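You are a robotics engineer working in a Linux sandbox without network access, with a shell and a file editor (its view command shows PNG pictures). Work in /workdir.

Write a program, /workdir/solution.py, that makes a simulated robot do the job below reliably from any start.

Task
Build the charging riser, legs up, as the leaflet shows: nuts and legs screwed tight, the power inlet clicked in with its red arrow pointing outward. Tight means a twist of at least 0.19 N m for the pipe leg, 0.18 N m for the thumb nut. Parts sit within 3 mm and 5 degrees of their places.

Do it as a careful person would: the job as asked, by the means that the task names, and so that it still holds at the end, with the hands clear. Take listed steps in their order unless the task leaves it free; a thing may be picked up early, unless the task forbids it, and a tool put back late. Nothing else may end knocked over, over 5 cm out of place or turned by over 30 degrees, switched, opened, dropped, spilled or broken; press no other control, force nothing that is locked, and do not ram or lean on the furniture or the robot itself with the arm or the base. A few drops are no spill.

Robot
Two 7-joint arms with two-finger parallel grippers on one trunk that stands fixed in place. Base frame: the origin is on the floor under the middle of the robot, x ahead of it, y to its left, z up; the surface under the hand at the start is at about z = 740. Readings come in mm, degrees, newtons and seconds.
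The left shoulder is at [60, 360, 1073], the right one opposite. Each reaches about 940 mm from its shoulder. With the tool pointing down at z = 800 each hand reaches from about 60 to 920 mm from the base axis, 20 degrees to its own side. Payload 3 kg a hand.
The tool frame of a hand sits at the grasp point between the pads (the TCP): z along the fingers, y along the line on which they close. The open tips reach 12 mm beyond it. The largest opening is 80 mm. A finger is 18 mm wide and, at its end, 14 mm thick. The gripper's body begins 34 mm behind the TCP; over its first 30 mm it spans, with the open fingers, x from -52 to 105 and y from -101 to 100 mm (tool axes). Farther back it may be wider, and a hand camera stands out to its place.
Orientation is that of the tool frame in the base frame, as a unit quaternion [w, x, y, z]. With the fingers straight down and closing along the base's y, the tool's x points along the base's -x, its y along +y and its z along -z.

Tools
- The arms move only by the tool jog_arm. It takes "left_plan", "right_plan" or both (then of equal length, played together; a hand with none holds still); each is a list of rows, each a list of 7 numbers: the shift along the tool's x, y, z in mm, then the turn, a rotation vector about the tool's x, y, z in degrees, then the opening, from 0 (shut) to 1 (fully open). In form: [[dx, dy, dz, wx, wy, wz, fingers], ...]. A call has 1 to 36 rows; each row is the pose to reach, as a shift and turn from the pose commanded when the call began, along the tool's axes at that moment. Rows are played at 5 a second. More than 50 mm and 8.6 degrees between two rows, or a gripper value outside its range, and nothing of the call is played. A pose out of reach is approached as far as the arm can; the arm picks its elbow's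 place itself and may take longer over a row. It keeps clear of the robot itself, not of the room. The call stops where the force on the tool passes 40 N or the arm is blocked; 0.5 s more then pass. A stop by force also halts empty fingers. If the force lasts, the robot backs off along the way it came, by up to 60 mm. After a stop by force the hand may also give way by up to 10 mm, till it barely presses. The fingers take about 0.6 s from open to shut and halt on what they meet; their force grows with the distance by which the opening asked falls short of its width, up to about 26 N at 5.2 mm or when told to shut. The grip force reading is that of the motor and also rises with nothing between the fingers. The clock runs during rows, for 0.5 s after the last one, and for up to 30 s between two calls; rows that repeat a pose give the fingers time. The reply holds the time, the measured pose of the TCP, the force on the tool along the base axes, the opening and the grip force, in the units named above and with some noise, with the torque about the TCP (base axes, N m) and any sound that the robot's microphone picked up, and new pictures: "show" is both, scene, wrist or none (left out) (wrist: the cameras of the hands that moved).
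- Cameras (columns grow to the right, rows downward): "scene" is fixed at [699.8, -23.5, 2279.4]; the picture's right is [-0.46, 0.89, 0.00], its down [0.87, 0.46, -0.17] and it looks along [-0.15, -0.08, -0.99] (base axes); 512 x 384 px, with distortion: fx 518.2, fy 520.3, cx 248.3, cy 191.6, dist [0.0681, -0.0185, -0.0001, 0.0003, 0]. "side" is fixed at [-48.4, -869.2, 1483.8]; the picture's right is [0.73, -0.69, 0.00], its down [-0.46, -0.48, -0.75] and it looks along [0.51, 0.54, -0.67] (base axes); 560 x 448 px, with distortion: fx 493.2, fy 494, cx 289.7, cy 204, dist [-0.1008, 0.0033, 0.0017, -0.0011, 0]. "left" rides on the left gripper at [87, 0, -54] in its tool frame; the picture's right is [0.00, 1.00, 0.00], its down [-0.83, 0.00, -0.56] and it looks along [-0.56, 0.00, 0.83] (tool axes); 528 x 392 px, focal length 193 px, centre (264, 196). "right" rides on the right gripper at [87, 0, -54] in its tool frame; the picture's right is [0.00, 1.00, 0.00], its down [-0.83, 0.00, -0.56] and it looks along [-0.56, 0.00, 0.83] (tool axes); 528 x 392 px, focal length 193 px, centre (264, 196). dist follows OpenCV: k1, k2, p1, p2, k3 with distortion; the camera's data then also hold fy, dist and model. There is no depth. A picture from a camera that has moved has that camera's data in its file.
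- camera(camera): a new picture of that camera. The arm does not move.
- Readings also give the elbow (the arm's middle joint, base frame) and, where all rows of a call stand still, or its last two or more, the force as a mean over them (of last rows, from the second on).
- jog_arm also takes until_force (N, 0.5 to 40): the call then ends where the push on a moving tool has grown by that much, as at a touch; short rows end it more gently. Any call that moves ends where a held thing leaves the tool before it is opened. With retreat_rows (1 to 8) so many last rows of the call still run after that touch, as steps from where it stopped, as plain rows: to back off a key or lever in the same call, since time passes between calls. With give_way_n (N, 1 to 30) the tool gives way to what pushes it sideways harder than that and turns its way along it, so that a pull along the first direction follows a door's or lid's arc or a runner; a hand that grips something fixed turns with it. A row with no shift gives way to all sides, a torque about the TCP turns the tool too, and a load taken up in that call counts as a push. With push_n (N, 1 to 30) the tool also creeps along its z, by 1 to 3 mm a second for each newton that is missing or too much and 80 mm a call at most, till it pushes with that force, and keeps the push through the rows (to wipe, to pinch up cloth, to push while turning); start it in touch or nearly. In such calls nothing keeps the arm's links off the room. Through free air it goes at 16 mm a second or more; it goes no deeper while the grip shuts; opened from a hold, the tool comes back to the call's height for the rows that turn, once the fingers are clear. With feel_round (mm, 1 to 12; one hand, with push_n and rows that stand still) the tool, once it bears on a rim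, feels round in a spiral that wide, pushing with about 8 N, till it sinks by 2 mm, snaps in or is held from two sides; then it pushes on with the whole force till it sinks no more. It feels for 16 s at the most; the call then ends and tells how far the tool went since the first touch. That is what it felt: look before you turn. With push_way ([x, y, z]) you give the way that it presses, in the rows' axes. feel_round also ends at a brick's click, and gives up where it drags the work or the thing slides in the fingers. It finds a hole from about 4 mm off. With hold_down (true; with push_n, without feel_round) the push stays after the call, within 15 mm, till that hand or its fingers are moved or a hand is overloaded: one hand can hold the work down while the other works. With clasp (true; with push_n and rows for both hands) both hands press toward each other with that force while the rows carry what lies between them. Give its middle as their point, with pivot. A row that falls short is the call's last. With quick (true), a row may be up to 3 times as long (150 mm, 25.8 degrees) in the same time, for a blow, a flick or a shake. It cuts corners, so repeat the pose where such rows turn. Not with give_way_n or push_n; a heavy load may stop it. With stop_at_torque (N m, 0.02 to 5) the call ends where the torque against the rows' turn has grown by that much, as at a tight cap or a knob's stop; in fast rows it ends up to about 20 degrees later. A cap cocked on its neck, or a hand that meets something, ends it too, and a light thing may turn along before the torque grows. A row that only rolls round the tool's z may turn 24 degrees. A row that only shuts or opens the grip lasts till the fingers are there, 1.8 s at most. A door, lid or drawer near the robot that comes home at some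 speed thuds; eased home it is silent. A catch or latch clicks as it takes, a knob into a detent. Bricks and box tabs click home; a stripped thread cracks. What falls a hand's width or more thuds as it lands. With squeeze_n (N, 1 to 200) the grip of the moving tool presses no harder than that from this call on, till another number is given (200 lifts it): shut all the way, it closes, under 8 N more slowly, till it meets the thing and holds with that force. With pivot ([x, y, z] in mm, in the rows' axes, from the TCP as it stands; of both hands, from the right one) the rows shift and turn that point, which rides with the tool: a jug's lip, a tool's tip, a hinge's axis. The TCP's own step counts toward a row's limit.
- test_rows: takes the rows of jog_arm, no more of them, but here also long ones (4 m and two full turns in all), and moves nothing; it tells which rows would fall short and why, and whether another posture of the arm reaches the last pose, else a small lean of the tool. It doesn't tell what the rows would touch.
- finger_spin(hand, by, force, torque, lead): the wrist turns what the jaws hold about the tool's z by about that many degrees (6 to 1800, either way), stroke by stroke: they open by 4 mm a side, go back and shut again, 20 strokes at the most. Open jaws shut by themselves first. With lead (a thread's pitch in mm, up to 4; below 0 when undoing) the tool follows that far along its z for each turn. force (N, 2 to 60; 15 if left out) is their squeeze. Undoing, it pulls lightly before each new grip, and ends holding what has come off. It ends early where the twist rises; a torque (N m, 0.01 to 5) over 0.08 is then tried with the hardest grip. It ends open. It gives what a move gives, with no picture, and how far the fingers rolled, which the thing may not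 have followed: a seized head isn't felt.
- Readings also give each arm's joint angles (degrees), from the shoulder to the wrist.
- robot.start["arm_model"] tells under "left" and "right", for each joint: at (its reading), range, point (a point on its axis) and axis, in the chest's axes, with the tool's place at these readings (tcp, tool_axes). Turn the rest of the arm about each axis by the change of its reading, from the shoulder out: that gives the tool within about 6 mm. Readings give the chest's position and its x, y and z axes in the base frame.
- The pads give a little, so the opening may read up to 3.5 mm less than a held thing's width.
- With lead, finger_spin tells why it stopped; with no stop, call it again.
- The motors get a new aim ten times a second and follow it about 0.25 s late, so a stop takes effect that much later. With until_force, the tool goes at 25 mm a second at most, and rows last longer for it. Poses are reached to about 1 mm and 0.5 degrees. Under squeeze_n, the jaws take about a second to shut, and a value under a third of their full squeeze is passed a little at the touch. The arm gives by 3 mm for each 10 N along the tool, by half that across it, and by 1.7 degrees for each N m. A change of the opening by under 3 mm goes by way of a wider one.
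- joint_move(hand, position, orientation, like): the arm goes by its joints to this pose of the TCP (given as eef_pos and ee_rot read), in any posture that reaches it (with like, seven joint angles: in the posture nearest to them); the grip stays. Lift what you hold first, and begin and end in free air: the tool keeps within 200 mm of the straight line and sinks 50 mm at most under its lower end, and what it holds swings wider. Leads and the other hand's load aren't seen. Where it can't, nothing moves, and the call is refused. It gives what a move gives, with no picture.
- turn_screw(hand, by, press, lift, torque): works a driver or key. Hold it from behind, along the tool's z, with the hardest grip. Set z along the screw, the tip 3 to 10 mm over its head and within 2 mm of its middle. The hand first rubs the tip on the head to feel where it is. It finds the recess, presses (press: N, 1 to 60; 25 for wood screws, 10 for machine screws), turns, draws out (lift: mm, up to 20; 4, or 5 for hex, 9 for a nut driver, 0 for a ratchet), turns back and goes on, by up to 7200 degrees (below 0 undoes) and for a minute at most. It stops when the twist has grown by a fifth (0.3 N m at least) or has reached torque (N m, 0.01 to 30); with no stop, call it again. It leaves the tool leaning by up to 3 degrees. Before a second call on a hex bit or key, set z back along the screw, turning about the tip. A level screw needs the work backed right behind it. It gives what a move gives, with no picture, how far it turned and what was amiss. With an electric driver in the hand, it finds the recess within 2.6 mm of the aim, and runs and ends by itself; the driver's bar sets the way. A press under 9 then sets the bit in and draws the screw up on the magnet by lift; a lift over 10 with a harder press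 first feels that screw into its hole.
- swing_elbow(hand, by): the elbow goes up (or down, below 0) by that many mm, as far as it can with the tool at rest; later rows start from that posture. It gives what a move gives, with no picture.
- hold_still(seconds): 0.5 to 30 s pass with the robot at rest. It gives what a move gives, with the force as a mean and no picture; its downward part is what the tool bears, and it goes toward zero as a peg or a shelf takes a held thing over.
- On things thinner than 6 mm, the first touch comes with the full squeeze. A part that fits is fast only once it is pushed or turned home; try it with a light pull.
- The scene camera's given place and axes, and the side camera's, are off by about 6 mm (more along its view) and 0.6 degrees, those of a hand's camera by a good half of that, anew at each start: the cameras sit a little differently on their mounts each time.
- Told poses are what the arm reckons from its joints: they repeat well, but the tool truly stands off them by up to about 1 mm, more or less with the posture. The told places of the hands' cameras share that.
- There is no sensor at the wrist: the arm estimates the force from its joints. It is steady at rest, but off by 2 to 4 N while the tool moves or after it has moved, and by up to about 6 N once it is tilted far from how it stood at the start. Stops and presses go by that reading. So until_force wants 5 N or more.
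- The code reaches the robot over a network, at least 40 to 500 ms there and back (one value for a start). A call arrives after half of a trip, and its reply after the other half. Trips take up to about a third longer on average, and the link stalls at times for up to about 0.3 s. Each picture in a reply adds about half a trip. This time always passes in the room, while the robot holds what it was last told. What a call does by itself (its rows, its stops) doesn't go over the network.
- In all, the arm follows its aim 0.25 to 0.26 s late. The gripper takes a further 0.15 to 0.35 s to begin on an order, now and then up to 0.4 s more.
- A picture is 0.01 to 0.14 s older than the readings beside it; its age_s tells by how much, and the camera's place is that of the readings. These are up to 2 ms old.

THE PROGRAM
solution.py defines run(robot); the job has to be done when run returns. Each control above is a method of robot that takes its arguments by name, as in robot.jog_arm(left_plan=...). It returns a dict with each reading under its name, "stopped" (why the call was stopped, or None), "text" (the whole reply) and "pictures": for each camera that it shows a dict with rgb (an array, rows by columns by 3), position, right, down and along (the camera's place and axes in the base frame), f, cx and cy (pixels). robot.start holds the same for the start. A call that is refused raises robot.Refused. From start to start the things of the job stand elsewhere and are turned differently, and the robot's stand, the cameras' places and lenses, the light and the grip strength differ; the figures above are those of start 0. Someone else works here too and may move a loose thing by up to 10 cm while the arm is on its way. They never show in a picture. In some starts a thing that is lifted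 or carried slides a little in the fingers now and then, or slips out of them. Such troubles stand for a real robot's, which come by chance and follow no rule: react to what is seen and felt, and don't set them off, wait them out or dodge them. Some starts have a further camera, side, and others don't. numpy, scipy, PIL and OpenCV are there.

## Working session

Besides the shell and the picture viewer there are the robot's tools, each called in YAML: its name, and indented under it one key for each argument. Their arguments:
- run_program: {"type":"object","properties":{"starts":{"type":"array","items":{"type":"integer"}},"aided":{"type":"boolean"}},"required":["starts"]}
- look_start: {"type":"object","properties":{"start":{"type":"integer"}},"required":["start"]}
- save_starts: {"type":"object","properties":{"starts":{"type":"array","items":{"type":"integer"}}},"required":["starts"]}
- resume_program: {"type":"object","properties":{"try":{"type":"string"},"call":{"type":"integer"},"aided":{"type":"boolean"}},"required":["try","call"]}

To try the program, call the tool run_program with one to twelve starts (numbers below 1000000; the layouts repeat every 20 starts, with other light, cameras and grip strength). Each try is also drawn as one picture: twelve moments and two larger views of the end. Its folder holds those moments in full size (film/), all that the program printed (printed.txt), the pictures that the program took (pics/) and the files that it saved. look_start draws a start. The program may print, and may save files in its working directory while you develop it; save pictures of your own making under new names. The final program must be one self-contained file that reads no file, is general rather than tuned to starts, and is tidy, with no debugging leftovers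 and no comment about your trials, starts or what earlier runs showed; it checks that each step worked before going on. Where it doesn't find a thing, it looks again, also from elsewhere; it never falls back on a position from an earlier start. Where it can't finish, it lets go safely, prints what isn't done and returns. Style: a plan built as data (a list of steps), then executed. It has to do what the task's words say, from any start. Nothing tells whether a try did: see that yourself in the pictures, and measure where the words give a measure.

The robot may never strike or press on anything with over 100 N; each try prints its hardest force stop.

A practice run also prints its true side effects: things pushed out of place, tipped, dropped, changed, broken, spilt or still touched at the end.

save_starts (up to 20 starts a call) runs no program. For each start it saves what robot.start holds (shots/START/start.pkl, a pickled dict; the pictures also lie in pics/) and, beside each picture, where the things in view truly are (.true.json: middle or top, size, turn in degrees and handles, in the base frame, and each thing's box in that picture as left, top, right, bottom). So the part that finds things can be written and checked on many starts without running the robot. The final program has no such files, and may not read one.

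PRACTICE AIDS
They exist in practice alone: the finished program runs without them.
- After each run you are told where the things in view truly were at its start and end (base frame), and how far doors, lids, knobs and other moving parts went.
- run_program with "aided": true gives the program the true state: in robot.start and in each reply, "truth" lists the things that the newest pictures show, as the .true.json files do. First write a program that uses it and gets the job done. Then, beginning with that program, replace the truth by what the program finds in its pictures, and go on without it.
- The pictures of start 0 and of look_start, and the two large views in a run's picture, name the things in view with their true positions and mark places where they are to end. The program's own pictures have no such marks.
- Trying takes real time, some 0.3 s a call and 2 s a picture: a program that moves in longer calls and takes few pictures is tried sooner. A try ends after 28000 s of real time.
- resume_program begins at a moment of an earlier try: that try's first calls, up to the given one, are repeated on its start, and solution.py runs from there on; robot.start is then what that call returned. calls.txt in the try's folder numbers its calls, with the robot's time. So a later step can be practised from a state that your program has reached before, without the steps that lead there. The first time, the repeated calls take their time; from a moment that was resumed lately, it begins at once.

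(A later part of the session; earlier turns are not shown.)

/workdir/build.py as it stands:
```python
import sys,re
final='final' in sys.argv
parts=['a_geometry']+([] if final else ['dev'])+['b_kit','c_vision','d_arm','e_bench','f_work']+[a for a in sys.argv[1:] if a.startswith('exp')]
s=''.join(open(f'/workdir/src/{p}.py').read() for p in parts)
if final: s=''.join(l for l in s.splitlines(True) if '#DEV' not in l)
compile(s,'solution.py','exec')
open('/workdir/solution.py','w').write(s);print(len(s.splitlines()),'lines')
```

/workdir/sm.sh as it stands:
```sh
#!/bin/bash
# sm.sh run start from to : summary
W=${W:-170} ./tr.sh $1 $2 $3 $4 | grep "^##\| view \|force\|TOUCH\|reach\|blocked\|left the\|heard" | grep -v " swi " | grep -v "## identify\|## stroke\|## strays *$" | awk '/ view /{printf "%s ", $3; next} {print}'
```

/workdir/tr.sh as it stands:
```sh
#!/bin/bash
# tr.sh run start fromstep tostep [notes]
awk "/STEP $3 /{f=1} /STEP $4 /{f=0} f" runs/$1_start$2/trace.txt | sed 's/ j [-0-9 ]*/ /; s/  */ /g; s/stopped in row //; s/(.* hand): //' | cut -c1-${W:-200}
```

resume_program:
  try: "028_start52"
  call: 350
  aided: true

```text
start 52: the program ran to its end; ended at 1221 s after 301 calls; force stops 0; side effects: none; picture: runs/030_start52/film.png
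truly, at the start (base frame, mm): leg flange middle [406.0, 145.0, 750.0], turned 87.0 degrees; foot glide middle [431.0, 277.0, 754.0], turned -48.0 degrees; leg flange middle [426.0, 39.0, 750.0], turned -96.0 degrees; foot glide middle [595.0, 231.0, 754.0], turned 117.0 degrees; leg flange middle [414.0, -70.0, 750.0], turned -96.0 degrees; foot glide middle [493.0, 249.0, 754.0], turned 24.0 degrees; leg flange middle [388.0, -179.0, 750.0], turned 134.0 degrees; foot glide middle [626.0, 431.0, 754.0], turned -12.0 degrees; charging coil unit middle [387.0, -325.0, 747.0], turned -53.0 degrees; foam pad middle [622.0, -437.0, 744.0], turned -119.0 degrees; charging coil unit middle [483.0, -496.0, 747.0], turned 77.0 degrees; foam pad middle [758.0, -398.0, 744.0], turned 173.0 degrees; cover plate middle [560.0, -335.0, 754.0], turned -6.0 degrees; pipe leg middle [479.0, 378.0, 817.0], turned -96.0 degrees; pipe leg middle [556.0, 369.0, 817.0], turned -96.0 degrees; pipe leg middle [634.0, 361.0, 817.0], turned -96.0 degrees
truly, at the end (base frame, mm): leg flange middle [406.0, 145.0, 750.0], turned 87.0 degrees; foot glide middle [431.0, 277.0, 754.0], turned -48.0 degrees; leg flange middle [426.0, 39.0, 750.0], turned -96.0 degrees; foot glide middle [595.0, 231.0, 754.0], turned 117.0 degrees; leg flange middle [414.0, -70.0, 750.0], turned -96.0 degrees; foot glide middle [493.0, 249.0, 754.0], turned 24.0 degrees; leg flange middle [388.0, -179.0, 750.0], turned 134.0 degrees; foot glide middle [626.0, 431.0, 754.0], turned -12.0 degrees; charging coil unit middle [580.0, 1.0, 754.0], turned -6.0 degrees; foam pad middle [572.0, -64.0, 766.0], turned -96.0 degrees; charging coil unit middle [572.0, -64.0, 754.0], turned 174.0 degrees; foam pad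 middle [580.0, 2.0, 766.0], turned -96.0 degrees; cover plate middle [576.0, -32.0, 773.0], turned 84.0 degrees; pipe leg middle [479.0, 378.0, 817.0], turned -96.0 degrees; pipe leg middle [556.0, 369.0, 817.0], turned -96.0 degrees; pipe leg middle [634.0, 361.0, 817.0], turned -96.0 degrees
Fitting a thumb nut: the thumb nut does not go into its seat; trying again.
Fitting a thumb nut: the thumb nut does not lie as it did; trying again.
Fitting a thumb nut: the hand met something beside the thumb nut; trying again.
Fitting a thumb nut: the hand met something beside the thumb nut; trying again.
end []
```

```bash
cd /workdir; ls runs | tail -3; for d in $(ls -d runs/029* runs/030*); do echo $d; grep "^##\|TOUCH\|push\|force\|Error" $d/trace.txt | grep -v "identify\|stroke" | cut -c1-170 | head -70; done
```

```text
028_start59
029_start59
030_start52
runs/029_start59
## fixtures [-23.51 367.61 -10.     0.     0.    -0.01] [204.  87. -30.   0.   0.  -6.] 0.39798280596733093
## parts flange [486.  36. 751.] 0.88; flange [468. -66. 751.] 0.82; flange [ 447. -213.  751.] 0.79; thumb nut [472. 131. 749.] 0.73; foot glide [539. 141. 755.] 0.92; f
## STEP 1
## shove False [-14.78  -6.12   0.  ] 12
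25 342.4 r jog n=14 until=8 853.8 -389.4 770.7 y58.2 t9.8 F 3 1 0 tw0.10 o0.0 j -10 65 11 64 -15 42 -54 stopped in row 14 (right hand): TOUCH; 
26 344.3 r jog n=6 push_=8 841.9 -394.2 770.9 y58.3 t10.1 F 3 1 10 tw-0.07 o0.0 j -11 62 11 70 -15 39 -53
## TROUBLE the coil unit had to be moved into the open
## examine coil unit [ 847.62 -392.32  748.79]
## examined coil unit [ 843.45 -394.17  747.79] tilt 0 score 0.83
## grasp coil unit right [ 843.45 -394.17  758.79    0.     -0.     80.95] hold [17.5] 0 67.8 True 5.6
## look coil unit 110 [-1.15 -0.04  0.    0.    0.   -0.04] 0.81
## look coil unit 45 [ 0.12 -0.21  0.    0.    0.   -0.04] 0.71
## height [ 0.04  0.06 -0.11  0.    0.    0.11] 0.88
## gripped [-0.4  -0.    0.21  0.   -0.    0.  ] 0.79 seen 0.5
## load [-1.6  -0.68  1.39  0.    0.72 -0.  ] 0.87 -0.35 0.8  
## board [ 0.19  0.21 -0.48  0.    0.    0.04] 0.98
54 401.1 r jog n=13 until=8 631.1 -99.6 765.9 y84.0 t0.2 F 2 1 -1 tw0.07 o49.3 j 6 43 19 107 -24 34 -44 stopped in row 13 (right hand): TOUCH; 
## touch gap 0.0 rest 0 entry 23 [-0.  0.  0.]
## board [-0.04 -0.2   0.07  0.    0.   -0.05] 0.99
## seated? [ 0.55  0.23 -0.23] 0.6 colour 0.91 match 0.49
runs/030_start52
## fixtures [-22.69 367.87 -10.     0.     0.    -0.14] [216.  -9. -30.   0.   0.  -4.] 0.4173021912574768
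## parts pipe leg [557. 369. 819.] 0.78; pipe leg [478. 377. 819.] 0.79; pipe leg [634. 361. 819.] 0.78; flange [407. 143. 752.] 0.80; flange [414. -71. 752.] 0.76; flang
## STEP 7
## grasp thumb nut right [ 441.63 -447.5   757.12    0.     -0.     39.1 ] hold [15.5] 0 45.5 True 6.2
## look thumb nut 110 [ 0.02 -0.03  0.    0.    0.    0.  ] 0.56
## look thumb nut 45 [-1.69 -1.56  0.    0.    0.    0.  ] 0.42
## height [ 2.97  2.8  -3.42  0.    0.    0.  ] 0.76
## gripped [ 0.   -0.01  0.38 -0.04  0.11  0.  ] 0.58 seen 0.5
## load [-0.28  0.06  0.63 -0.   -2.26  0.  ] 0.67 -0.37 0.61  
## board [-0.09  0.09  0.51  0.    0.   -0.02] 0.94
39 739.2 r jog n=6 until=8 586.3 48.8 805.7 y99.0 t0.0 F 1 2 0 tw0.17 o26.9 j 36 41 2 99 -2 40 -60 stopped in row 4 (right hand): TOUCH; 
## touch gap 12.3 rest 6.1 entry 12.3 [0. 0. 0.]
42 742.9 r jog n=6 until=8 587.3 49.1 805.7 y99.0 t0.0 F 2 2 -1 tw0.12 o26.9 j 36 41 2 99 -2 40 -60 stopped in row 5 (right hand): TOUCH; 
## touch gap 12.3 rest 6.1 entry 12.3 [1.1 0.  0. ]
45 746.6 r jog n=6 until=8 586.5 50.3 805.7 y99.0 t0.2 F 1 1 -1 tw0.19 o26.9 j 36 41 2 99 -2 40 -60 stopped in row 5 (right hand): TOUCH; 
## touch gap 12.3 rest 6.1 entry 12.3 [0.5 1.  0. ]
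48 750.4 r jog n=6 until=8 585.7 50.5 805.7 y99.0 t0.0 F 2 1 0 tw0.15 o26.9 j 36 41 2 99 -2 40 -60 stopped in row 5 (right hand): TOUCH; 
## touch gap 12.3 rest 6.1 entry 12.3 [-0.5  1.   0. ]
51 754.0 r jog n=6 until=8 585.0 49.3 805.7 y99.0 t0.0 F 2 0 0 tw0.26 o26.9 j 36 41 2 99 -3 39 -59 stopped in row 5 (right hand): TOUCH; 
## touch gap 12.3 rest 6.1 entry 12.3 [-1.1  0.   0. ]
54 757.9 r jog n=6 until=8 585.9 48.5 805.7 y99.0 t0.0 F 2 0 0 tw0.14 o26.9 j 35 41 3 99 -3 40 -60 stopped in row 5 (right hand): TOUCH; 
## touch gap 12.3 rest 6.1 entry 12.3 [-0.5 -1.   0. ]
57 761.6 r jog n=6 until=8 587.1 48.1 806.0 y99.0 t0.0 F 2 1 -1 tw0.12 o26.9 j 35 41 3 99 -3 40 -60 stopped in row 5 (right hand): TOUCH; 
## touch gap 12.6 rest 6.1 entry 12.3 [ 0.5 -1.   0. ]
## load [-0.08  0.04  0.04  0.   -1.09  0.  ] 0.67 0.06 0.66  
## board [-0.12  0.17  0.03  0.    0.   -0.  ] 0.95
62 767.2 r jog n=6 until=8 586.7 51.5 805.7 y99.0 t0.0 F 0 1 0 tw0.24 o26.9 j 35 42 3 99 -3 40 -59 stopped in row 5 (right hand): TOUCH; 
## touch gap 12.4 rest 6.1 entry 12.3 [0.7 2.1 0. ]
65 770.9 r jog n=6 until=8 587.8 50.8 805.6 y99.0 t0.0 F 0 2 1 tw0.11 o26.9 j 35 42 3 99 -3 40 -59 stopped in row 5 (right hand): TOUCH; 
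## touch gap 12.3 rest 6.1 entry 12.3 [1.8 1.3 0. ]
68 774.3 r jog n=6 until=8 585.2 51.6 805.6 y99.5 t0.5 F 0 1 0 tw0.20 o26.9 j 35 41 4 99 -3 39 -60 stopped in row 3 (right hand): TOUCH; 
## touch gap 12.3 rest 6.1 entry 12.3 [-0.7  2.1  0. ]
71 778.0 r jog n=6 until=8 588.0 49.5 805.6 y99.1 t0.2 F 1 1 1 tw0.01 o26.9 j 35 42 3 99 -3 40 -59 stopped in row 5 (right hand): TOUCH; 
## touch gap 12.3 rest 6.1 entry 12.3 [2.2 0.  0. ]
74 781.7 r jog n=6 until=8 586.6 50.5 805.8 y99.1 t0.2 F 0 0 0 tw0.00 o26.9 j 35 41 4 99 -3 40 -59 stopped in row 5 (right hand): TOUCH; 
## touch gap 12.5 rest 6.1 entry 12.3 [0.5 1.  0. ]
77 785.3 r jog n=6 until=8 585.7 50.6 805.7 y99.1 t0.2 F 1 2 0 tw0.10 o26.9 j 35 41 4 99 -4 40 -59 stopped in row 5 (right hand): TOUCH; 
## touch gap 12.4 rest 6.1 entry 12.3 [-0.5  1.   0. ]
80 789.0 r jog n=6 until=8 586.7 49.4 805.7 y99.1 t0.2 F 1 2 0 tw0.04 o26.9 j 34 41 4 99 -4 40 -59 stopped in row 4 (right hand): TOUCH; 
## touch gap 12.4 rest 6.1 entry 12.3 [1.1 0.  0. ]
83 792.6 r jog n=6 until=8 583.9 50.7 805.7 y99.1 t0.2 F 2 2 0 tw0.21 o26.9 j 35 41 4 100 -4 39 -59 stopped in row 5 (right hand): TOUCH; 
## touch gap 12.4 rest 6.1 entry 12.3 [-1.8  1.3  0. ]
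86 796.0 r jog n=6 until=8 585.4 49.2 805.8 y99.1 t0.2 F 2 2 1 tw0.08 o26.9 j 34 41 4 99 -4 39 -59 stopped in row 3 (right hand): TOUCH; 
## touch gap 12.5 rest 6.1 entry 12.3 [0. 0. 0.]
89 799.8 r jog n=6 until=8 587.9 47.4 805.9 y99.1 t0.2 F 1 2 1 tw0.14 o26.9 j 34 41 4 99 -4 40 -59 stopped in row 5 (right hand): TOUCH; 
## touch gap 12.6 rest 6.1 entry 12.3 [ 1.8 -1.3  0. ]
92 803.5 r jog n=6 until=8 584.8 49.5 805.7 y99.1 t0.2 F 1 1 1 tw0.02 o26.9 j 34 41 4 100 -4 39 -59 stopped in row 5 (right hand): TOUCH; 
## touch gap 12.4 rest 6.1 entry 12.3 [-1.1  0.   0. ]
95 807.2 r jog n=6 until=8 586.7 48.6 805.8 y99.1 t0.2 F 1 2 0 tw0.20 o26.9 j 34 41 4 99 -4 40 -59 stopped in row 5 (right hand): TOUCH; 
## touch gap 12.5 rest 6.1 entry 12.3 [ 0.5 -1.   0. ]
98 810.9 r jog n=6 until=8 583.7 49.1 805.5 y99.1 t0.2 F 1 1 0 tw0.16 o26.9 j 34 41 4 100 -4 39 -59 stopped in row 5 (right hand): TOUCH; 
## touch gap 12.2 rest 6.1 entry 12.3 [-2.2  0.   0. ]
101 814.5 r jog n=6 until=8 584.9 48.3 805.7 y99.1 t0.2 F 1 2 1 tw0.17 o26.9 j 34 41 4 100 -4 39 -59 stopped in row 5 (right hand): TOUCH; 
## touch gap 12.4 rest 6.1 entry 12.3 [-0.5 -1.   0. ]
104 818.2 r jog n=6 until=8 586.2 47.4 805.9 y99.1 t0.2 F 1 1 0 tw0.18 o26.9 j 34 41 4 100 -4 39 -59 stopped in row 5 (right hand): TOUCH; 
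## touch gap 12.6 rest 6.1 entry 12.3 [ 0.7 -2.1  0. ]
107 821.8 r jog n=6 until=8 583.8 48.4 805.6 y99.1 t0.2 F 1 2 0 tw0.17 o26.9 j 34 41 5 100 -4 39 -58 stopped in row 5 (right hand): TOUCH; 
## touch gap 12.3 rest 6.1 entry 12.3 [-1.8 -1.3  0. ]
110 825.5 r jog n=6 until=8 584.9 47.8 806.0 y99.1 t0.2 F 2 1 0 tw0.22 o26.9 j 34 41 5 100 -5 39 -58 stopped in row 4 (right hand): TOUCH; 
## touch gap 12.7 rest 6.1 entry 12.3 [-0.7 -2.1  0. ]
## TROUBLE the thumb nut does not go into its seat
## load [ 1.59  0.11 -1.14 -0.   -0.56  0.  ] 0.65 0.12 0.66  
## set down [ 556.   -332.    741.62    0.     -0.     20.  ] tilt 0 lean 0
117 835.0 r jog n=5 until=8 556.9 -331.9 761.9 y64.8 t0.1 F 1 1 1 tw0.18 o26.9 j 9 28 -5 135 8 17 -68 stopped in row 4 (right hand): TOUCH; 
## grasp thumb nut right [ 556.   -332.    757.12    0.     -0.     50.  ] hold [15.5] 0 45.5 True 5.5
## look thumb nut 110 [ 2.05  2.86  0.    0.   -0.   -0.  ] 0.34
## look thumb nut 45 [ 2.63  2.67  0.    0.   -0.   -0.  ] 0.29
## TROUBLE the thumb nut does not lie as it did
## examine thumb nut [ 556.   -332.    749.22]
## examined thumb nut [ 558.76 -325.54  752.04] tilt 166 score 0.44
```

```bash
cd /workdir && ./sm.sh 030 52 117 400 | grep -v "## look\|## height\|## board" | cut -c1-170; grep "stroke" runs/030_start52/trace.txt | tail -4
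```

```text
## stroke 242 1837 False [-0.64  0.21]
## stroke 242 2079 False [-0.44  0.11]
## stroke 120 2199 True [-0.54 -0.69]
## stroke 6 2209 True [-0.64 -0.19]
```

```bash
cd /workdir && awk '/^117 /,0' runs/030_start52/trace.txt | grep "^##\|TOUCH\|force" | grep -v "## look\|## height\|## board\|stroke" | cut -c1-150
```

```text
117 835.0 r jog n=5 until=8 556.9 -331.9 761.9 y64.8 t0.1 F 1 1 1 tw0.18 o26.9 j 9 28 -5 135 8 17 -68 stopped in row 4 (right hand): TOUCH; 
## grasp thumb nut right [ 556.   -332.    757.12    0.     -0.     50.  ] hold [15.5] 0 45.5 True 5.5
## TROUBLE the thumb nut does not lie as it did
## examine thumb nut [ 556.   -332.    749.22]
## identify t166 12.0 0.44; t13 11.8 0.49; t46 5.4 0.24; [ 558.76 -325.54  752.04]
## examined thumb nut [ 558.76 -325.54  752.04] tilt 166 score 0.44
## grasp thumb nut right [ 558.21 -330.69  757.5    28.1    25.27  -93.04] hold [3.81] 132 45.5 False 214.0
142 885.0 r jog n=11 until=8 556.4 -331.9 759.7 y-116.7 t33.7 F 0 0 1 tw0.28 o45.9 j 2 29 -1 132 87 30 35 stopped in row 11 (right hand): TOUCH; 
## gripped [-0.39 -0.    3.22  0.04  0.06  0.03] 0.58 seen 0.3
## load [13.41 -0.4  -8.54 -0.   -1.4  -0.  ] 0.45 -0.53 0.61  
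## set down [ 476.   -332.    762.98  -83.76  -70.31  -71.61] tilt 99 lean 33
## examine thumb nut [ 477.31 -324.61  761.79]
## identify t90 10.6 0.48; t91 8.0 0.36; t18 4.9 0.20; [ 474.66 -326.83  754.53]
## examined thumb nut [ 474.66 -326.83  754.53] tilt 90 score 0.48
## grasp thumb nut right [ 475.18 -321.43  760.37  -26.49   29.15   81.51] hold [13.03] 54 45.5 False 98.9
170 939.3 r jog n=10 until=8 475.7 -316.6 767.5 y84.6 t36.1 F 1 1 1 tw0.01 o45.9 j 40 27 -23 140 -39 38 -31 stopped in row 9 (right hand): TOUCH; 
## TROUBLE the hand met something beside the thumb nut
## examine thumb nut [ 474.66 -326.83  755.52]
## identify t90 10.6 0.48; t92 8.1 0.36; t17 4.4 0.18; [ 474.8  -326.73  754.73]
## examined thumb nut [ 474.8  -326.73  754.73] tilt 90 score 0.48
## grasp thumb nut left [ 475.41 -321.33  760.38  -26.31   29.41   80.63] hold [13.03] 54 45.5 False 128.5
189 982.9 l jog n=10 until=8 474.6 -316.6 766.9 y83.5 t36.0 F 2 2 2 tw0.08 o46.0 j 47 62 14 77 39 20 100 stopped in row 9 (left hand): TOUCH; 
## TROUBLE the hand met something beside the thumb nut
## examine thumb nut [ 474.8  -326.73  755.54]
## identify t90 11.6 0.46; t89 6.0 0.23; t45 4.1 0.17; [ 473.73 -326.24  754.68]
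## examined thumb nut [ 473.73 -326.24  754.68] tilt 90 score 0.46
## grasp thumb nut left [ 474.03 -323.07  761.41  -10.29   -9.35  -95.1 ] hold [10.75] 78 45.5 False 150.1
208 1028.2 l jog n=10 until=8 474.3 -320.7 765.4 y-89.0 t12.4 F 0 0 2 tw-0.10 o45.9 j 66 66 -13 63 26 43 -45 stopped in row 10 (left hand): TOUCH; 
## gripped [-0.15 -0.    5.04 -0.02  0.08  0.  ] 0.57 seen -0.8
## load [-2.13 -0.15  2.05 -0.   -0.05 -0.  ] 0.98 -3.47 0.98 SLID 
## set down [ 444.   -316.    747.56   37.45   -6.59  155.99] tilt 27 lean 51
## examine thumb nut [ 447.24 -317.18  754.33]
## identify t2 19.0 0.75; t177 9.4 0.34; t29 5.8 0.24; [ 444.03 -316.05  749.74]
## examined thumb nut [ 444.2  -315.97  749.66] tilt 0 score 0.75
## grasp thumb nut right [ 444.2  -315.97  757.56    0.     -0.     54.08] hold [15.5] 0 45.5 True 8.6
## gripped [0.82 0.01 0.23 0.05 0.15 0.  ] 0.82 seen -0.1
## load [-2.08 -0.31  1.15 -0.    2.42  0.  ] 0.96 -0.0 0.71  
247 1105.9 r jog n=6 until=8 585.7 50.3 804.4 y94.0 t0.1 F 1 0 0 tw0.14 o27.0 j 37 41 1 99 -1 40 -55 stopped in row 5 (right hand): TOUCH; 
## touch gap 11.5 rest 6.1 entry 12.3 [ 0. -0.  0.]
250 1109.5 r jog n=6 until=8 586.5 50.4 805.1 y94.0 t0.1 F 1 0 0 tw0.15 o27.0 j 36 42 2 99 -1 40 -55 stopped in row 5 (right hand): TOUCH; 
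## touch gap 12.2 rest 6.1 entry 12.3 [ 1.1 -0.   0. ]
253 1113.3 r jog n=6 until=8 586.4 51.1 805.6 y94.0 t0.1 F 1 0 -1 tw0.09 o27.0 j 36 42 2 99 -2 40 -55 stopped in row 5 (right hand): TOUCH; 
## touch gap 12.7 rest 6.1 entry 12.3 [0.5 1.  0. ]
256 1117.0 r jog n=6 until=8 585.3 50.8 805.4 y94.0 t0.1 F 1 2 0 tw0.15 o27.0 j 36 41 2 99 -2 40 -55 stopped in row 5 (right hand): TOUCH; 
## touch gap 12.5 rest 6.1 entry 12.3 [-0.5  1.   0. ]
259 1120.7 r jog n=6 until=8 585.0 50.5 804.6 y94.0 t0.1 F 1 2 0 tw0.08 o27.0 j 36 41 2 99 -2 40 -55 stopped in row 5 (right hand): TOUCH; 
## touch gap 11.7 rest 6.1 entry 12.3 [-1.1 -0.   0. ]
262 1124.5 r jog n=6 until=8 584.9 49.2 800.0 y94.0 t0.2 F 1 1 -1 tw0.15 o27.0 j 36 42 2 99 -2 39 -55 stopped in row 6 (right hand): TOUCH; 
## touch gap 7.1 rest 6.1 entry 12.3 [-0.5 -1.   0. ]
## seated? [-0.48 -0.05  0.  ] 0.95 colour 1.00 match 0.89
```

```bash
cd /workdir && rm -rf src_bak6 && cp -r src src_bak6 && python build.py final && python tmp/lint.py long; grep -n "note(\|TRACE\|DEV\|truth\|open(\|pickle" solution.py; cat src/a_geometry.py; grep -v "#DEV" src/c_vision.py
```

```text
1767 lines
unused run
"""Builds the charging riser, legs up, in the order of its leaflet.

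Everything is found with the hand cameras, which are first calibrated on the board.
Lengths are in mm and angles in degrees; poses are 4 x 4 matrices.
"""
import contextlib
import copy
import itertools
import re
from dataclasses import dataclass, field, replace
from functools import cache, cached_property, lru_cache

import cv2
import numpy as np
from scipy.optimize import least_squares
from scipy.spatial import ConvexHull
from scipy.spatial.transform import Rotation


class Trouble(Exception):
    """Something did not go as planned."""


class Shortfall(Trouble):
    """An arm did not get where it was sent."""


class Stuck(Trouble):
    """Trouble that trying again will not mend."""


# ---------------------------------------------------------------- geometry

X, Y, Z, RX, RY, RZ = range(6)
ALL_AXES = [X, Y, Z, RX, RY, RZ]
inv, norm = np.linalg.inv, np.linalg.norm


def pose_of(x=0.0, y=0.0, z=0.0, rx=0.0, ry=0.0, rz=0.0):
    """The pose given by a shift and a rotation vector."""
    pose = np.eye(4)
    pose[:3, :3] = cv2.Rodrigues(np.radians([rx, ry, rz]))[0]
    pose[:3, 3] = x, y, z
    return pose


def pose_from(position, axes):
    return pose_of(*position, *Rotation.from_matrix(np.transpose(axes)).as_rotvec(degrees=True))


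def vector_of(pose):
    return np.r_[pose[:3, 3], Rotation.from_matrix(pose[:3, :3]).as_rotvec(degrees=True)]


def apply(pose, points):
    return np.asarray(points, float) @ pose[:3, :3].T + pose[:3, 3]


def raised(pose, height):
    return pose_of(z=height) @ pose


def at_height(pose, z):
    return raised(pose, z - pose[2, 3])


def yaw_of(pose):
    return np.degrees(np.arctan2(pose[1, 0], pose[0, 0]))


def tilt_of(pose):
    return np.degrees(np.arccos(np.clip(pose[2, 2], -1, 1)))


def lean_of(tool):
    return 180 - tilt_of(tool)


def wrapped(angle, period=360):
    return (angle + period / 2) % period - period / 2


def ring(radius, z, count=32):
    angle = np.linspace(0, 2 * np.pi, count, endpoint=False)
    return np.c_[radius * np.cos(angle), radius * np.sin(angle), np.full(count, z)]


def lathe(*profile):
    """The corners of a convex turned body, from (radius, z) pairs."""
    return np.vstack([ring(radius, z) for radius, z in profile])


def block(length, width, height, radius):
    """The corners of a block with rounded upright edges that stands on the origin."""
    middles = itertools.product(*[(radius - side / 2, side / 2 - radius) for side in (length, width)], (0, height))
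    return np.vstack([ring(radius, 0, 12) + middle for middle in middles])


def grid(*axes):
    return np.stack(np.meshgrid(*axes, indexing="ij"), -1).reshape(-1, len(axes)).astype(float)


def rectangle(x0, x1, y0, y1):
    return np.array([[x1, y1], [x0, y1], [x0, y0], [x1, y0]], float)


def skin(solid, spacing):
    """Points all over the surface of a convex solid."""
    points = []
    for first, second, third in solid[ConvexHull(solid).simplices]:
        parts = grid(*[np.linspace(0, 1, int(2 * norm(end - first) / spacing) + 2) for end in (second, third)])
        points.append(first + parts[parts.sum(1) < 1.001] @ [second - first, third - first])
    points = np.vstack([solid, *points])
    return points[np.unique((points / spacing).round(), axis=0, return_index=True)[1]]


# ---------------------------------------------------------------- seeing

def finger_solids(opening):
    """The corners of the pads and of the shanks, in the tool's frame."""
    pad = grid((-9, 9), (0, 14.5), (-7, 11))
    shank = np.r_[grid((-9, 9), (10, 15), (-6,)), grid((-9, 9), (12, 27), (-22, -36))]
    return [(solid + (0, opening / 2, 0)) * (1, side, 1) for solid in (pad, shank) for side in (1, -1)]


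def ramp(value, low, high):
    return np.clip((value - low) / (high - low), 0, 1)


def sample(image, pixels, how=cv2.INTER_LINEAR):
    """The image's values at a table of pixels."""
    return cv2.remap(image, pixels.astype(np.float32), None, how, borderMode=cv2.BORDER_REPLICATE)


class Camera:
    """What is known of a hand camera: its pose in the tool's frame, and the colour in which it shows the table."""

    def __init__(self, picture, tool):
        self.mount = inv(tool) @ pose_from(picture["position"], [picture[axis] for axis in ("right", "down", "along")])
        self.table_colour = None


class View:
    """A picture of a hand camera, with the pose that the tool had."""

    def __init__(self, picture, camera, tool, opening):
        self.camera, self.tool = camera, tool
        self.focus, self.middle = picture["f"], np.array([picture["cx"], picture["cy"]]) - 0.5
        self.rgb = cv2.GaussianBlur(picture["rgb"].astype(np.float32), (0, 0), 0.6)
        self.lab = cv2.cvtColor(self.rgb / 255, cv2.COLOR_RGB2Lab) * np.float32([1, 1.5, 1.5])
        self.clear = np.zeros(self.rgb.shape[:2], np.float32)
        self.clear[1:int(self.pixels(apply(tool, (14, 0, -34)))[1]) - 2, 1:-1] = 1
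        self.blank(self.clear, finger_solids(opening), tool)
        self.clear = cv2.erode(self.clear, np.ones((7, 7)))

    @property
    def pose(self):
        return self.tool @ self.camera.mount

    def pixels(self, points):
        local = apply(inv(self.pose), points)
        return np.clip(self.middle + self.focus * local[..., :2] / np.maximum(local[..., 2:], 0.01), -9000, 9000)

    def on_level(self, pixel, z):
        ray = self.pose[:3, :3] @ np.r_[pixel - self.middle, self.focus]
        return self.pose[:3, 3] + ray * (z - self.pose[2, 3]) / ray[2]

    def blank(self, mask, solids, pose):
        for solid in solids:
            cv2.fillConvexPoly(mask, cv2.convexHull(self.pixels(apply(pose, solid)).round().astype(np.int32)), 0)

    def without(self, parts):
        """The same picture, with these parts left out of account."""
        view = copy.copy(self)
        view.clear = self.clear.copy()
        for part in parts:
            self.blank(view.clear, part.kind.shape.solids, part.pose)
        view.clear = cv2.erode(view.clear, np.ones((5, 5)))
        return view

    @cached_property
    def shades(self):
        """For each shade, how much each pixel has of it, from 0 to 1."""
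        red, green, blue = np.log((self.rgb + 8) / (self.camera.table_colour + 8)).transpose(2, 0, 1)
        cool, yellow = (blue - red) / 2, 2 * green - red - blue
        warm, grey = ramp(cool, 0.21, 0.14), ramp(cool, 0.11, 0.19) * ramp(cool, 0.46, 0.39)
        gold = warm * ramp(yellow, 0.05, 0.12)
        return {"warm": warm, "gold": gold, "deep gold": gold * ramp(yellow - cool, 0.05, 0.12),
                "blue": ramp(cool, 0.34, 0.42),
                "dark": np.maximum(grey * ramp(green, 0.75, 0.4), ramp(green, -0.7, -1.1)),
                "white": grey * ramp(green, -0.05, 0.2), "bore": ramp(green, -0.1, -0.6)}

    @cached_property
    def grain(self):
        """The edge at each pixel as a complex number: its strength, up to 1, and twice its normal's angle."""
        down, right = np.gradient(self.lab, axis=(0, 1))
        return ((right + 1j * down) ** 2).sum(2) / ((right ** 2 + down ** 2).sum(2) + 6) * self.clear

    def shows(self, pixels):
        return sample(self.clear, pixels[None], cv2.INTER_NEAREST)[0] > 0

    def contour(self, shape, pose):
        """Points on the edges that the shape would show: in its own frame, in the picture, and the outward normals."""
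        outlines = [self.pixels(apply(pose, solid)).astype(np.float32) for solid in shape.solids]
        orders = [cv2.convexHull(outline, returnPoints=False)[:, 0] for outline in outlines]
        loops = [solid[order[::-1]] for solid, order in zip(shape.solids, orders)]
        eye = (inv(pose) @ self.pose)[2, 3]
        loops += [mark for mark in shape.marks if eye > mark[0, 2] + 15]
        loops += [mark[::-1] for mark in shape.under_marks if eye < mark[0, 2] - 15]
        points, ahead = [], []
        for number, loop in enumerate(loops):
            sides = np.roll(loop, -1, axis=0) - loop
            ends = np.cumsum(norm(sides, axis=1))
            marks = np.arange(0.7, ends[-1], 0.16 * np.sqrt(ends[-1]))
            side = np.searchsorted(ends, marks)
            way = sides[side] / norm(sides[side], axis=1)[:, None]
            spots = loop[side] + sides[side] - way * (ends[side] - marks)[:, None]
            free = np.ones(len(spots), bool)
            for other, (outline, order) in enumerate(zip(outlines, orders)):
                if other != number < len(outlines):
                    free &= [cv2.pointPolygonTest(outline[order], pixel.tolist(), False) < 0
                             for pixel in self.pixels(apply(pose, spots))]
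            points.append(spots[free])
            ahead.append((spots + 0.2 * way)[free])
        points = np.vstack(points)
        pixels = self.pixels(apply(pose, points))
        normals = (self.pixels(apply(pose, np.vstack(ahead))) - pixels)[:, ::-1] * (-1, 1)
        return points, pixels, normals / (norm(normals, axis=1)[:, None] + 1e-9)

    def edges(self, shape, pose, reach):
        """Contour points with an edge within reach pixels, that edge's pixel and normal, and how many were tried."""
        points, pixels, normals = self.contour(shape, pose)
        steps = np.arange(-reach - 0.75, reach + 0.8, 0.25)
        across = pixels[:, None] + steps[:, None] * normals[:, None]
        beside = normals[:, None, ::-1] * (-1, 1)
        profile = sum(sample(self.lab, across + k * beside, cv2.INTER_CUBIC) for k in (-1, 0, 1)) / 3
        change = profile[:, :-4] - profile[:, 4:]
        strength = change[..., 0] if shape.bright_inside else norm(change, axis=2)
        before, here, after = strength[:, :-2], strength[:, 1:-1], strength[:, 2:]
        worth = np.where((here >= before) & (here > after) & (here > 1.5), here, 0)
        best = np.arange(len(points)), (worth * np.exp(-2 * (steps[3:-3] / reach) ** 2)).argmax(1)
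        bend = np.minimum(before + after - 2 * here, -1e-6)
        offset = (steps[3:-3] + 0.125 * (before - after) / bend)[best]
        shown = self.shows(pixels)
        found = shown & (worth[best] > 0)
        return points[found], (pixels + offset[:, None] * normals)[found], normals[found], shown.sum()

    def tally(self, shape, pose, shifts=np.zeros((1, 2), int)):
        """For each shift in pixels, how well each point of the contour lies on an edge of the picture."""
        _, pixels, normals = self.contour(shape, pose)
        columns, rows = np.clip(pixels.round().astype(int) + shifts[:, None], 0, np.array(self.clear.T.shape) - 1).T
        return (np.complex64(normals @ (1, -1j))[:, None] ** 2 * self.grain[rows, columns]).real.T

    def match(self, shape, pose, span):
        """Shifts the pose on its level, by about span mm at most, to where its contour meets most edges."""
        middle = apply(pose, np.vstack(shape.solids).mean(0))
        reach = int(span * self.focus / norm(middle - self.pose[:3, 3])) + 1
        shifts = grid(*[range(-reach, reach + 1)] * 2).astype(int)
        scores = self.tally(shape, pose, shifts).mean(1)
        shift = self.on_level(self.pixels(middle) + shifts[scores.argmax()], middle[2]) - middle
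        return scores.max(), pose_of(*shift) @ pose

    def blobs(self, kind, floor):
        """The places on this floor where the picture has a patch of the kind's colour and size, the likeliest first."""
        (height, radius), pitch = kind.core, 3.0
        xs, ys = (np.arange(-330, 330, pitch) + middle for middle in self.tool[:2, 3])
        plane = grid(xs, ys, [floor + height]).reshape(len(xs), len(ys), 3)
        pixels = self.pixels(plane)
        clear, shade = sample(self.clear, pixels), sample(self.shades[kind.core_shade], pixels)
        distance = norm(np.mgrid[-20:21, -20:21], axis=0) * pitch
        disc, rim = (area / area.sum() for area in (distance < radius, abs(distance - kind.radius - 9) < 4))
        score = (cv2.filter2D(shade * clear, -1, disc)
                 * cv2.filter2D(sample(self.shades["warm"], pixels) * (1 - shade) * clear, -1, rim))
        peaks = (score > 0.3) & (score == cv2.dilate(score, np.ones((11, 11))))
        return plane[peaks][np.argsort(-score[peaks])] - (0, 0, height)

    def patches(self, kind, within):
        """The middle and the area, in pixels, of each patch of the kind's colour within a mask."""
        shade = self.shades.get(f"deep {kind.shade}", self.shades[kind.shade])
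        mask = np.uint8(cv2.blur(shade, (3, 3)) * cv2.erode(within, np.ones((5, 5))) > 0.5)
        for operation, size in ((cv2.MORPH_OPEN, 2), (cv2.MORPH_CLOSE, 9), (cv2.MORPH_OPEN, 5)):
            mask = cv2.morphologyEx(mask, operation, np.ones((size, size)))
        _, _, boxes, middles = cv2.connectedComponentsWithStats(mask)
        return zip(middles[1:], boxes[1:, cv2.CC_STAT_AREA])

    def colour_share(self, kind, pose):
        """How much of the part shows the kind's colour."""
        (height, radius), upright = kind.core, tilt_of(pose) < 10
        points = lathe((0.4 * radius, height), (0.8 * radius, height)) if upright else (kind.corners + kind.middle) / 2
        pixels = self.pixels(apply(pose, points))
        shown, shade = self.shows(pixels), self.shades[kind.core_shade if upright else kind.shade]
        return sample(shade, pixels[None])[0] @ shown / max(shown.sum(), 16)


def misses(views, edges, pose):
    """How many pixels the shape's contour lies outside the edges that were found."""
    return np.concatenate([((view.pixels(apply(pose, points)) - pixels) * normals).sum(1)
                           for view, (points, pixels, normals, _) in zip(views, edges)])


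def fit(shape, views, pose, free, frame=None, reaches=(3, 2, 1.5)):
    """Moves the pose along the free axes of the frame till the shape lies on the pictures' edges.

    Returns that pose and the share of the contour that agrees with it.
    """
    frame = pose_of(*pose[:3, 3]) if frame is None else frame

    def moved(values):
        return frame @ pose_of(*values[1:] @ np.eye(6)[free]) @ inv(frame) @ pose

    for reach in reaches:
        edges = [view.edges(shape, pose, reach) for view in views]
        if sum(len(found[0]) for found in edges) < 12:
            return pose, 0.0
        result = least_squares(lambda values: np.r_[misses(views, edges, moved(values)) + values[0],
                                                    2 * values[0], 0.03 * values[1:]],
                               np.zeros(len(free) + 1), loss="cauchy", f_scale=reach / 5, ftol=1e-4)
        pose = moved(result.x)
    return pose, (abs(result.fun[:-len(result.x)]) < 0.7).sum() / sum(found[3] for found in edges)


def level_axes(kind, pose):
    """The axes along which a part can be seen to move on a level floor."""
    return [X, Y, RZ] if kind.symmetry or 10 < tilt_of(pose) < 170 else [X, Y]


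def recognise(kind, view, guesses, span=9):
    """The pose of a part near the best of the guessed poses, and how sure that is, from 0 to 1."""
    score, pose = max((view.match(kind.shape, guess, span) for guess in guesses), key=lambda match: match[0])
    if score < 0.3:
        return pose, 0.0
    pose, agreement = fit(kind.shape, [view], pose, level_axes(kind, pose))
    return pose, score * agreement * min(1, 1.3 * view.colour_share(kind, pose))


def is_reversed(kind, view, pose):
    """Whether an upright part that has a front shows it on the other side."""
    as_given, turned = (view.match(kind.shape, pose @ pose_of(rz=turn), 2)[0] for turn in (0, 180))
    return kind.symmetry == 360 and tilt_of(pose) < 10 and turned > as_given


def ballot(kind, views, attitudes, place, span):
    """For each attitude, the pose within span mm of the place on which the pictures agree most. The best come first."""
    places = place + grid(*[np.linspace(-span, span, 31)] * 3)
    pixels = [view.pixels(places) for view in views]
    window = [int(views[0].focus * kind.radius / norm(place - views[0].pose[:3, 3]))] * 2
    colour = sum(sample(cv2.blur(view.shades[kind.shade], window), at[None])[0] for view, at in zip(views, pixels))
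    shifts = [np.unique((at - view.pixels(place)).round().astype(int), axis=0, return_inverse=True)
              for view, at in zip(views, pixels)]
    results = []
    for attitude in attitudes:
        votes = colour * sum(view.tally(kind.close_up, pose_of(*place) @ attitude, steps).mean(1)[which.ravel()]
                             for view, (steps, which) in zip(views, shifts))
        results.append((votes.max(), pose_of(*places[votes.argmax()]) @ attitude))
    return [pose for _, pose in sorted(results, key=lambda result: -result[0])]


def identify(kind, views, place):
    """The pose of a part whose middle is near the place, however it lies, and how sure that is, from 0 to 1."""
    sightings = []
    for tilt in kind.tilts:
        rough = ballot(kind, views, kind.attitudes(tilt), place, max(22, kind.radius / 3))[0]
        for guess in ballot(kind, views, kind.attitudes(tilt), apply(rough, kind.middle), 8)[:5]:
            pose, agreement = fit(kind.close_up, views, guess, ALL_AXES, pose_of(*place), (4, 3, 2, 1.5))
            edges = np.concatenate([view.tally(kind.close_up, pose)[0] for view in views])
            colour = np.mean([view.colour_share(kind, pose) for view in views])
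            score = edges.mean() * agreement * min(1, 1.3 * colour)
            sightings.append((score * np.sqrt(len(edges)) * (1.05 if tilt_of(pose) < 10 else 1), pose, score))
    return max(sightings, key=lambda sighting: sighting[0])[1:]


def spot(loops, views, middle, span, turns, shade=None):
    """Finds a large outline roughly, bright or of this shade, within span mm of the pose `middle` and on its level."""
    pitch = 3.0
    half = int(norm(np.vstack(loops), axis=1).max() / pitch) + 4
    steps = np.arange(-span // pitch - half, span // pitch + half) * pitch
    plane = grid(steps, steps, [0]).reshape(len(steps), len(steps), 3)
    slopes, seen, best = 0, 0.5, (-1, None)
    for view in views:
        pixels = view.pixels(apply(middle, plane))
        image = 15 * view.shades[shade] if shade else view.lab[..., 0]
        slope = np.dstack(np.gradient(cv2.GaussianBlur(sample(image, pixels), (0, 0), 1.2)))
        clear = sample(view.clear, pixels)[..., None]
        slopes, seen = slopes + slope * clear / (norm(slope, axis=2, keepdims=True) + 1.5), seen + clear
    for turn in turns:
        mask = np.zeros((2 * half + 1, 2 * half + 1), np.float32)
        corners = [loop[:, :2] @ pose_of(rz=turn)[1::-1, :2].T / pitch + half for loop in loops]
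        cv2.fillPoly(mask, [loop.round().astype(np.int32) for loop in corners], 1)
        template = np.dstack(np.gradient(cv2.GaussianBlur(mask, (0, 0), 1.2)))
        scores = cv2.matchTemplate(slopes / seen, template / norm(template, axis=2).sum(), cv2.TM_CCORR)
        _, score, _, (column, row) = cv2.minMaxLoc(scores)
        if score > best[0]:
            best = score, middle @ pose_of(*plane[row + half, column + half], rz=turn)
    return best[::-1]


def calibrate(views, board):
    """Finds the mount of the views' camera together with the board's pose, which is returned with its agreement."""
    camera = views[0].camera
    for reach in (6, 4, 2, 1.5):
        edges, mount = [view.edges(BOARD, board, reach) for view in views], camera.mount

        def errors(values):
            camera.mount = mount @ pose_of(*values[:6])
            return np.r_[misses(views, edges, board @ pose_of(*values[6:9], rz=values[9])) + values[10],
                         0.01 * values]

        values = least_squares(errors, np.zeros(11), loss="cauchy", f_scale=reach / 5, ftol=1e-5).x
        camera.mount, board = mount @ pose_of(*values[:6]), board @ pose_of(*values[6:9], rz=values[9])
    return fit(BOARD, views, board, [X, Y, Z, RZ], reaches=(1.5,))
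```

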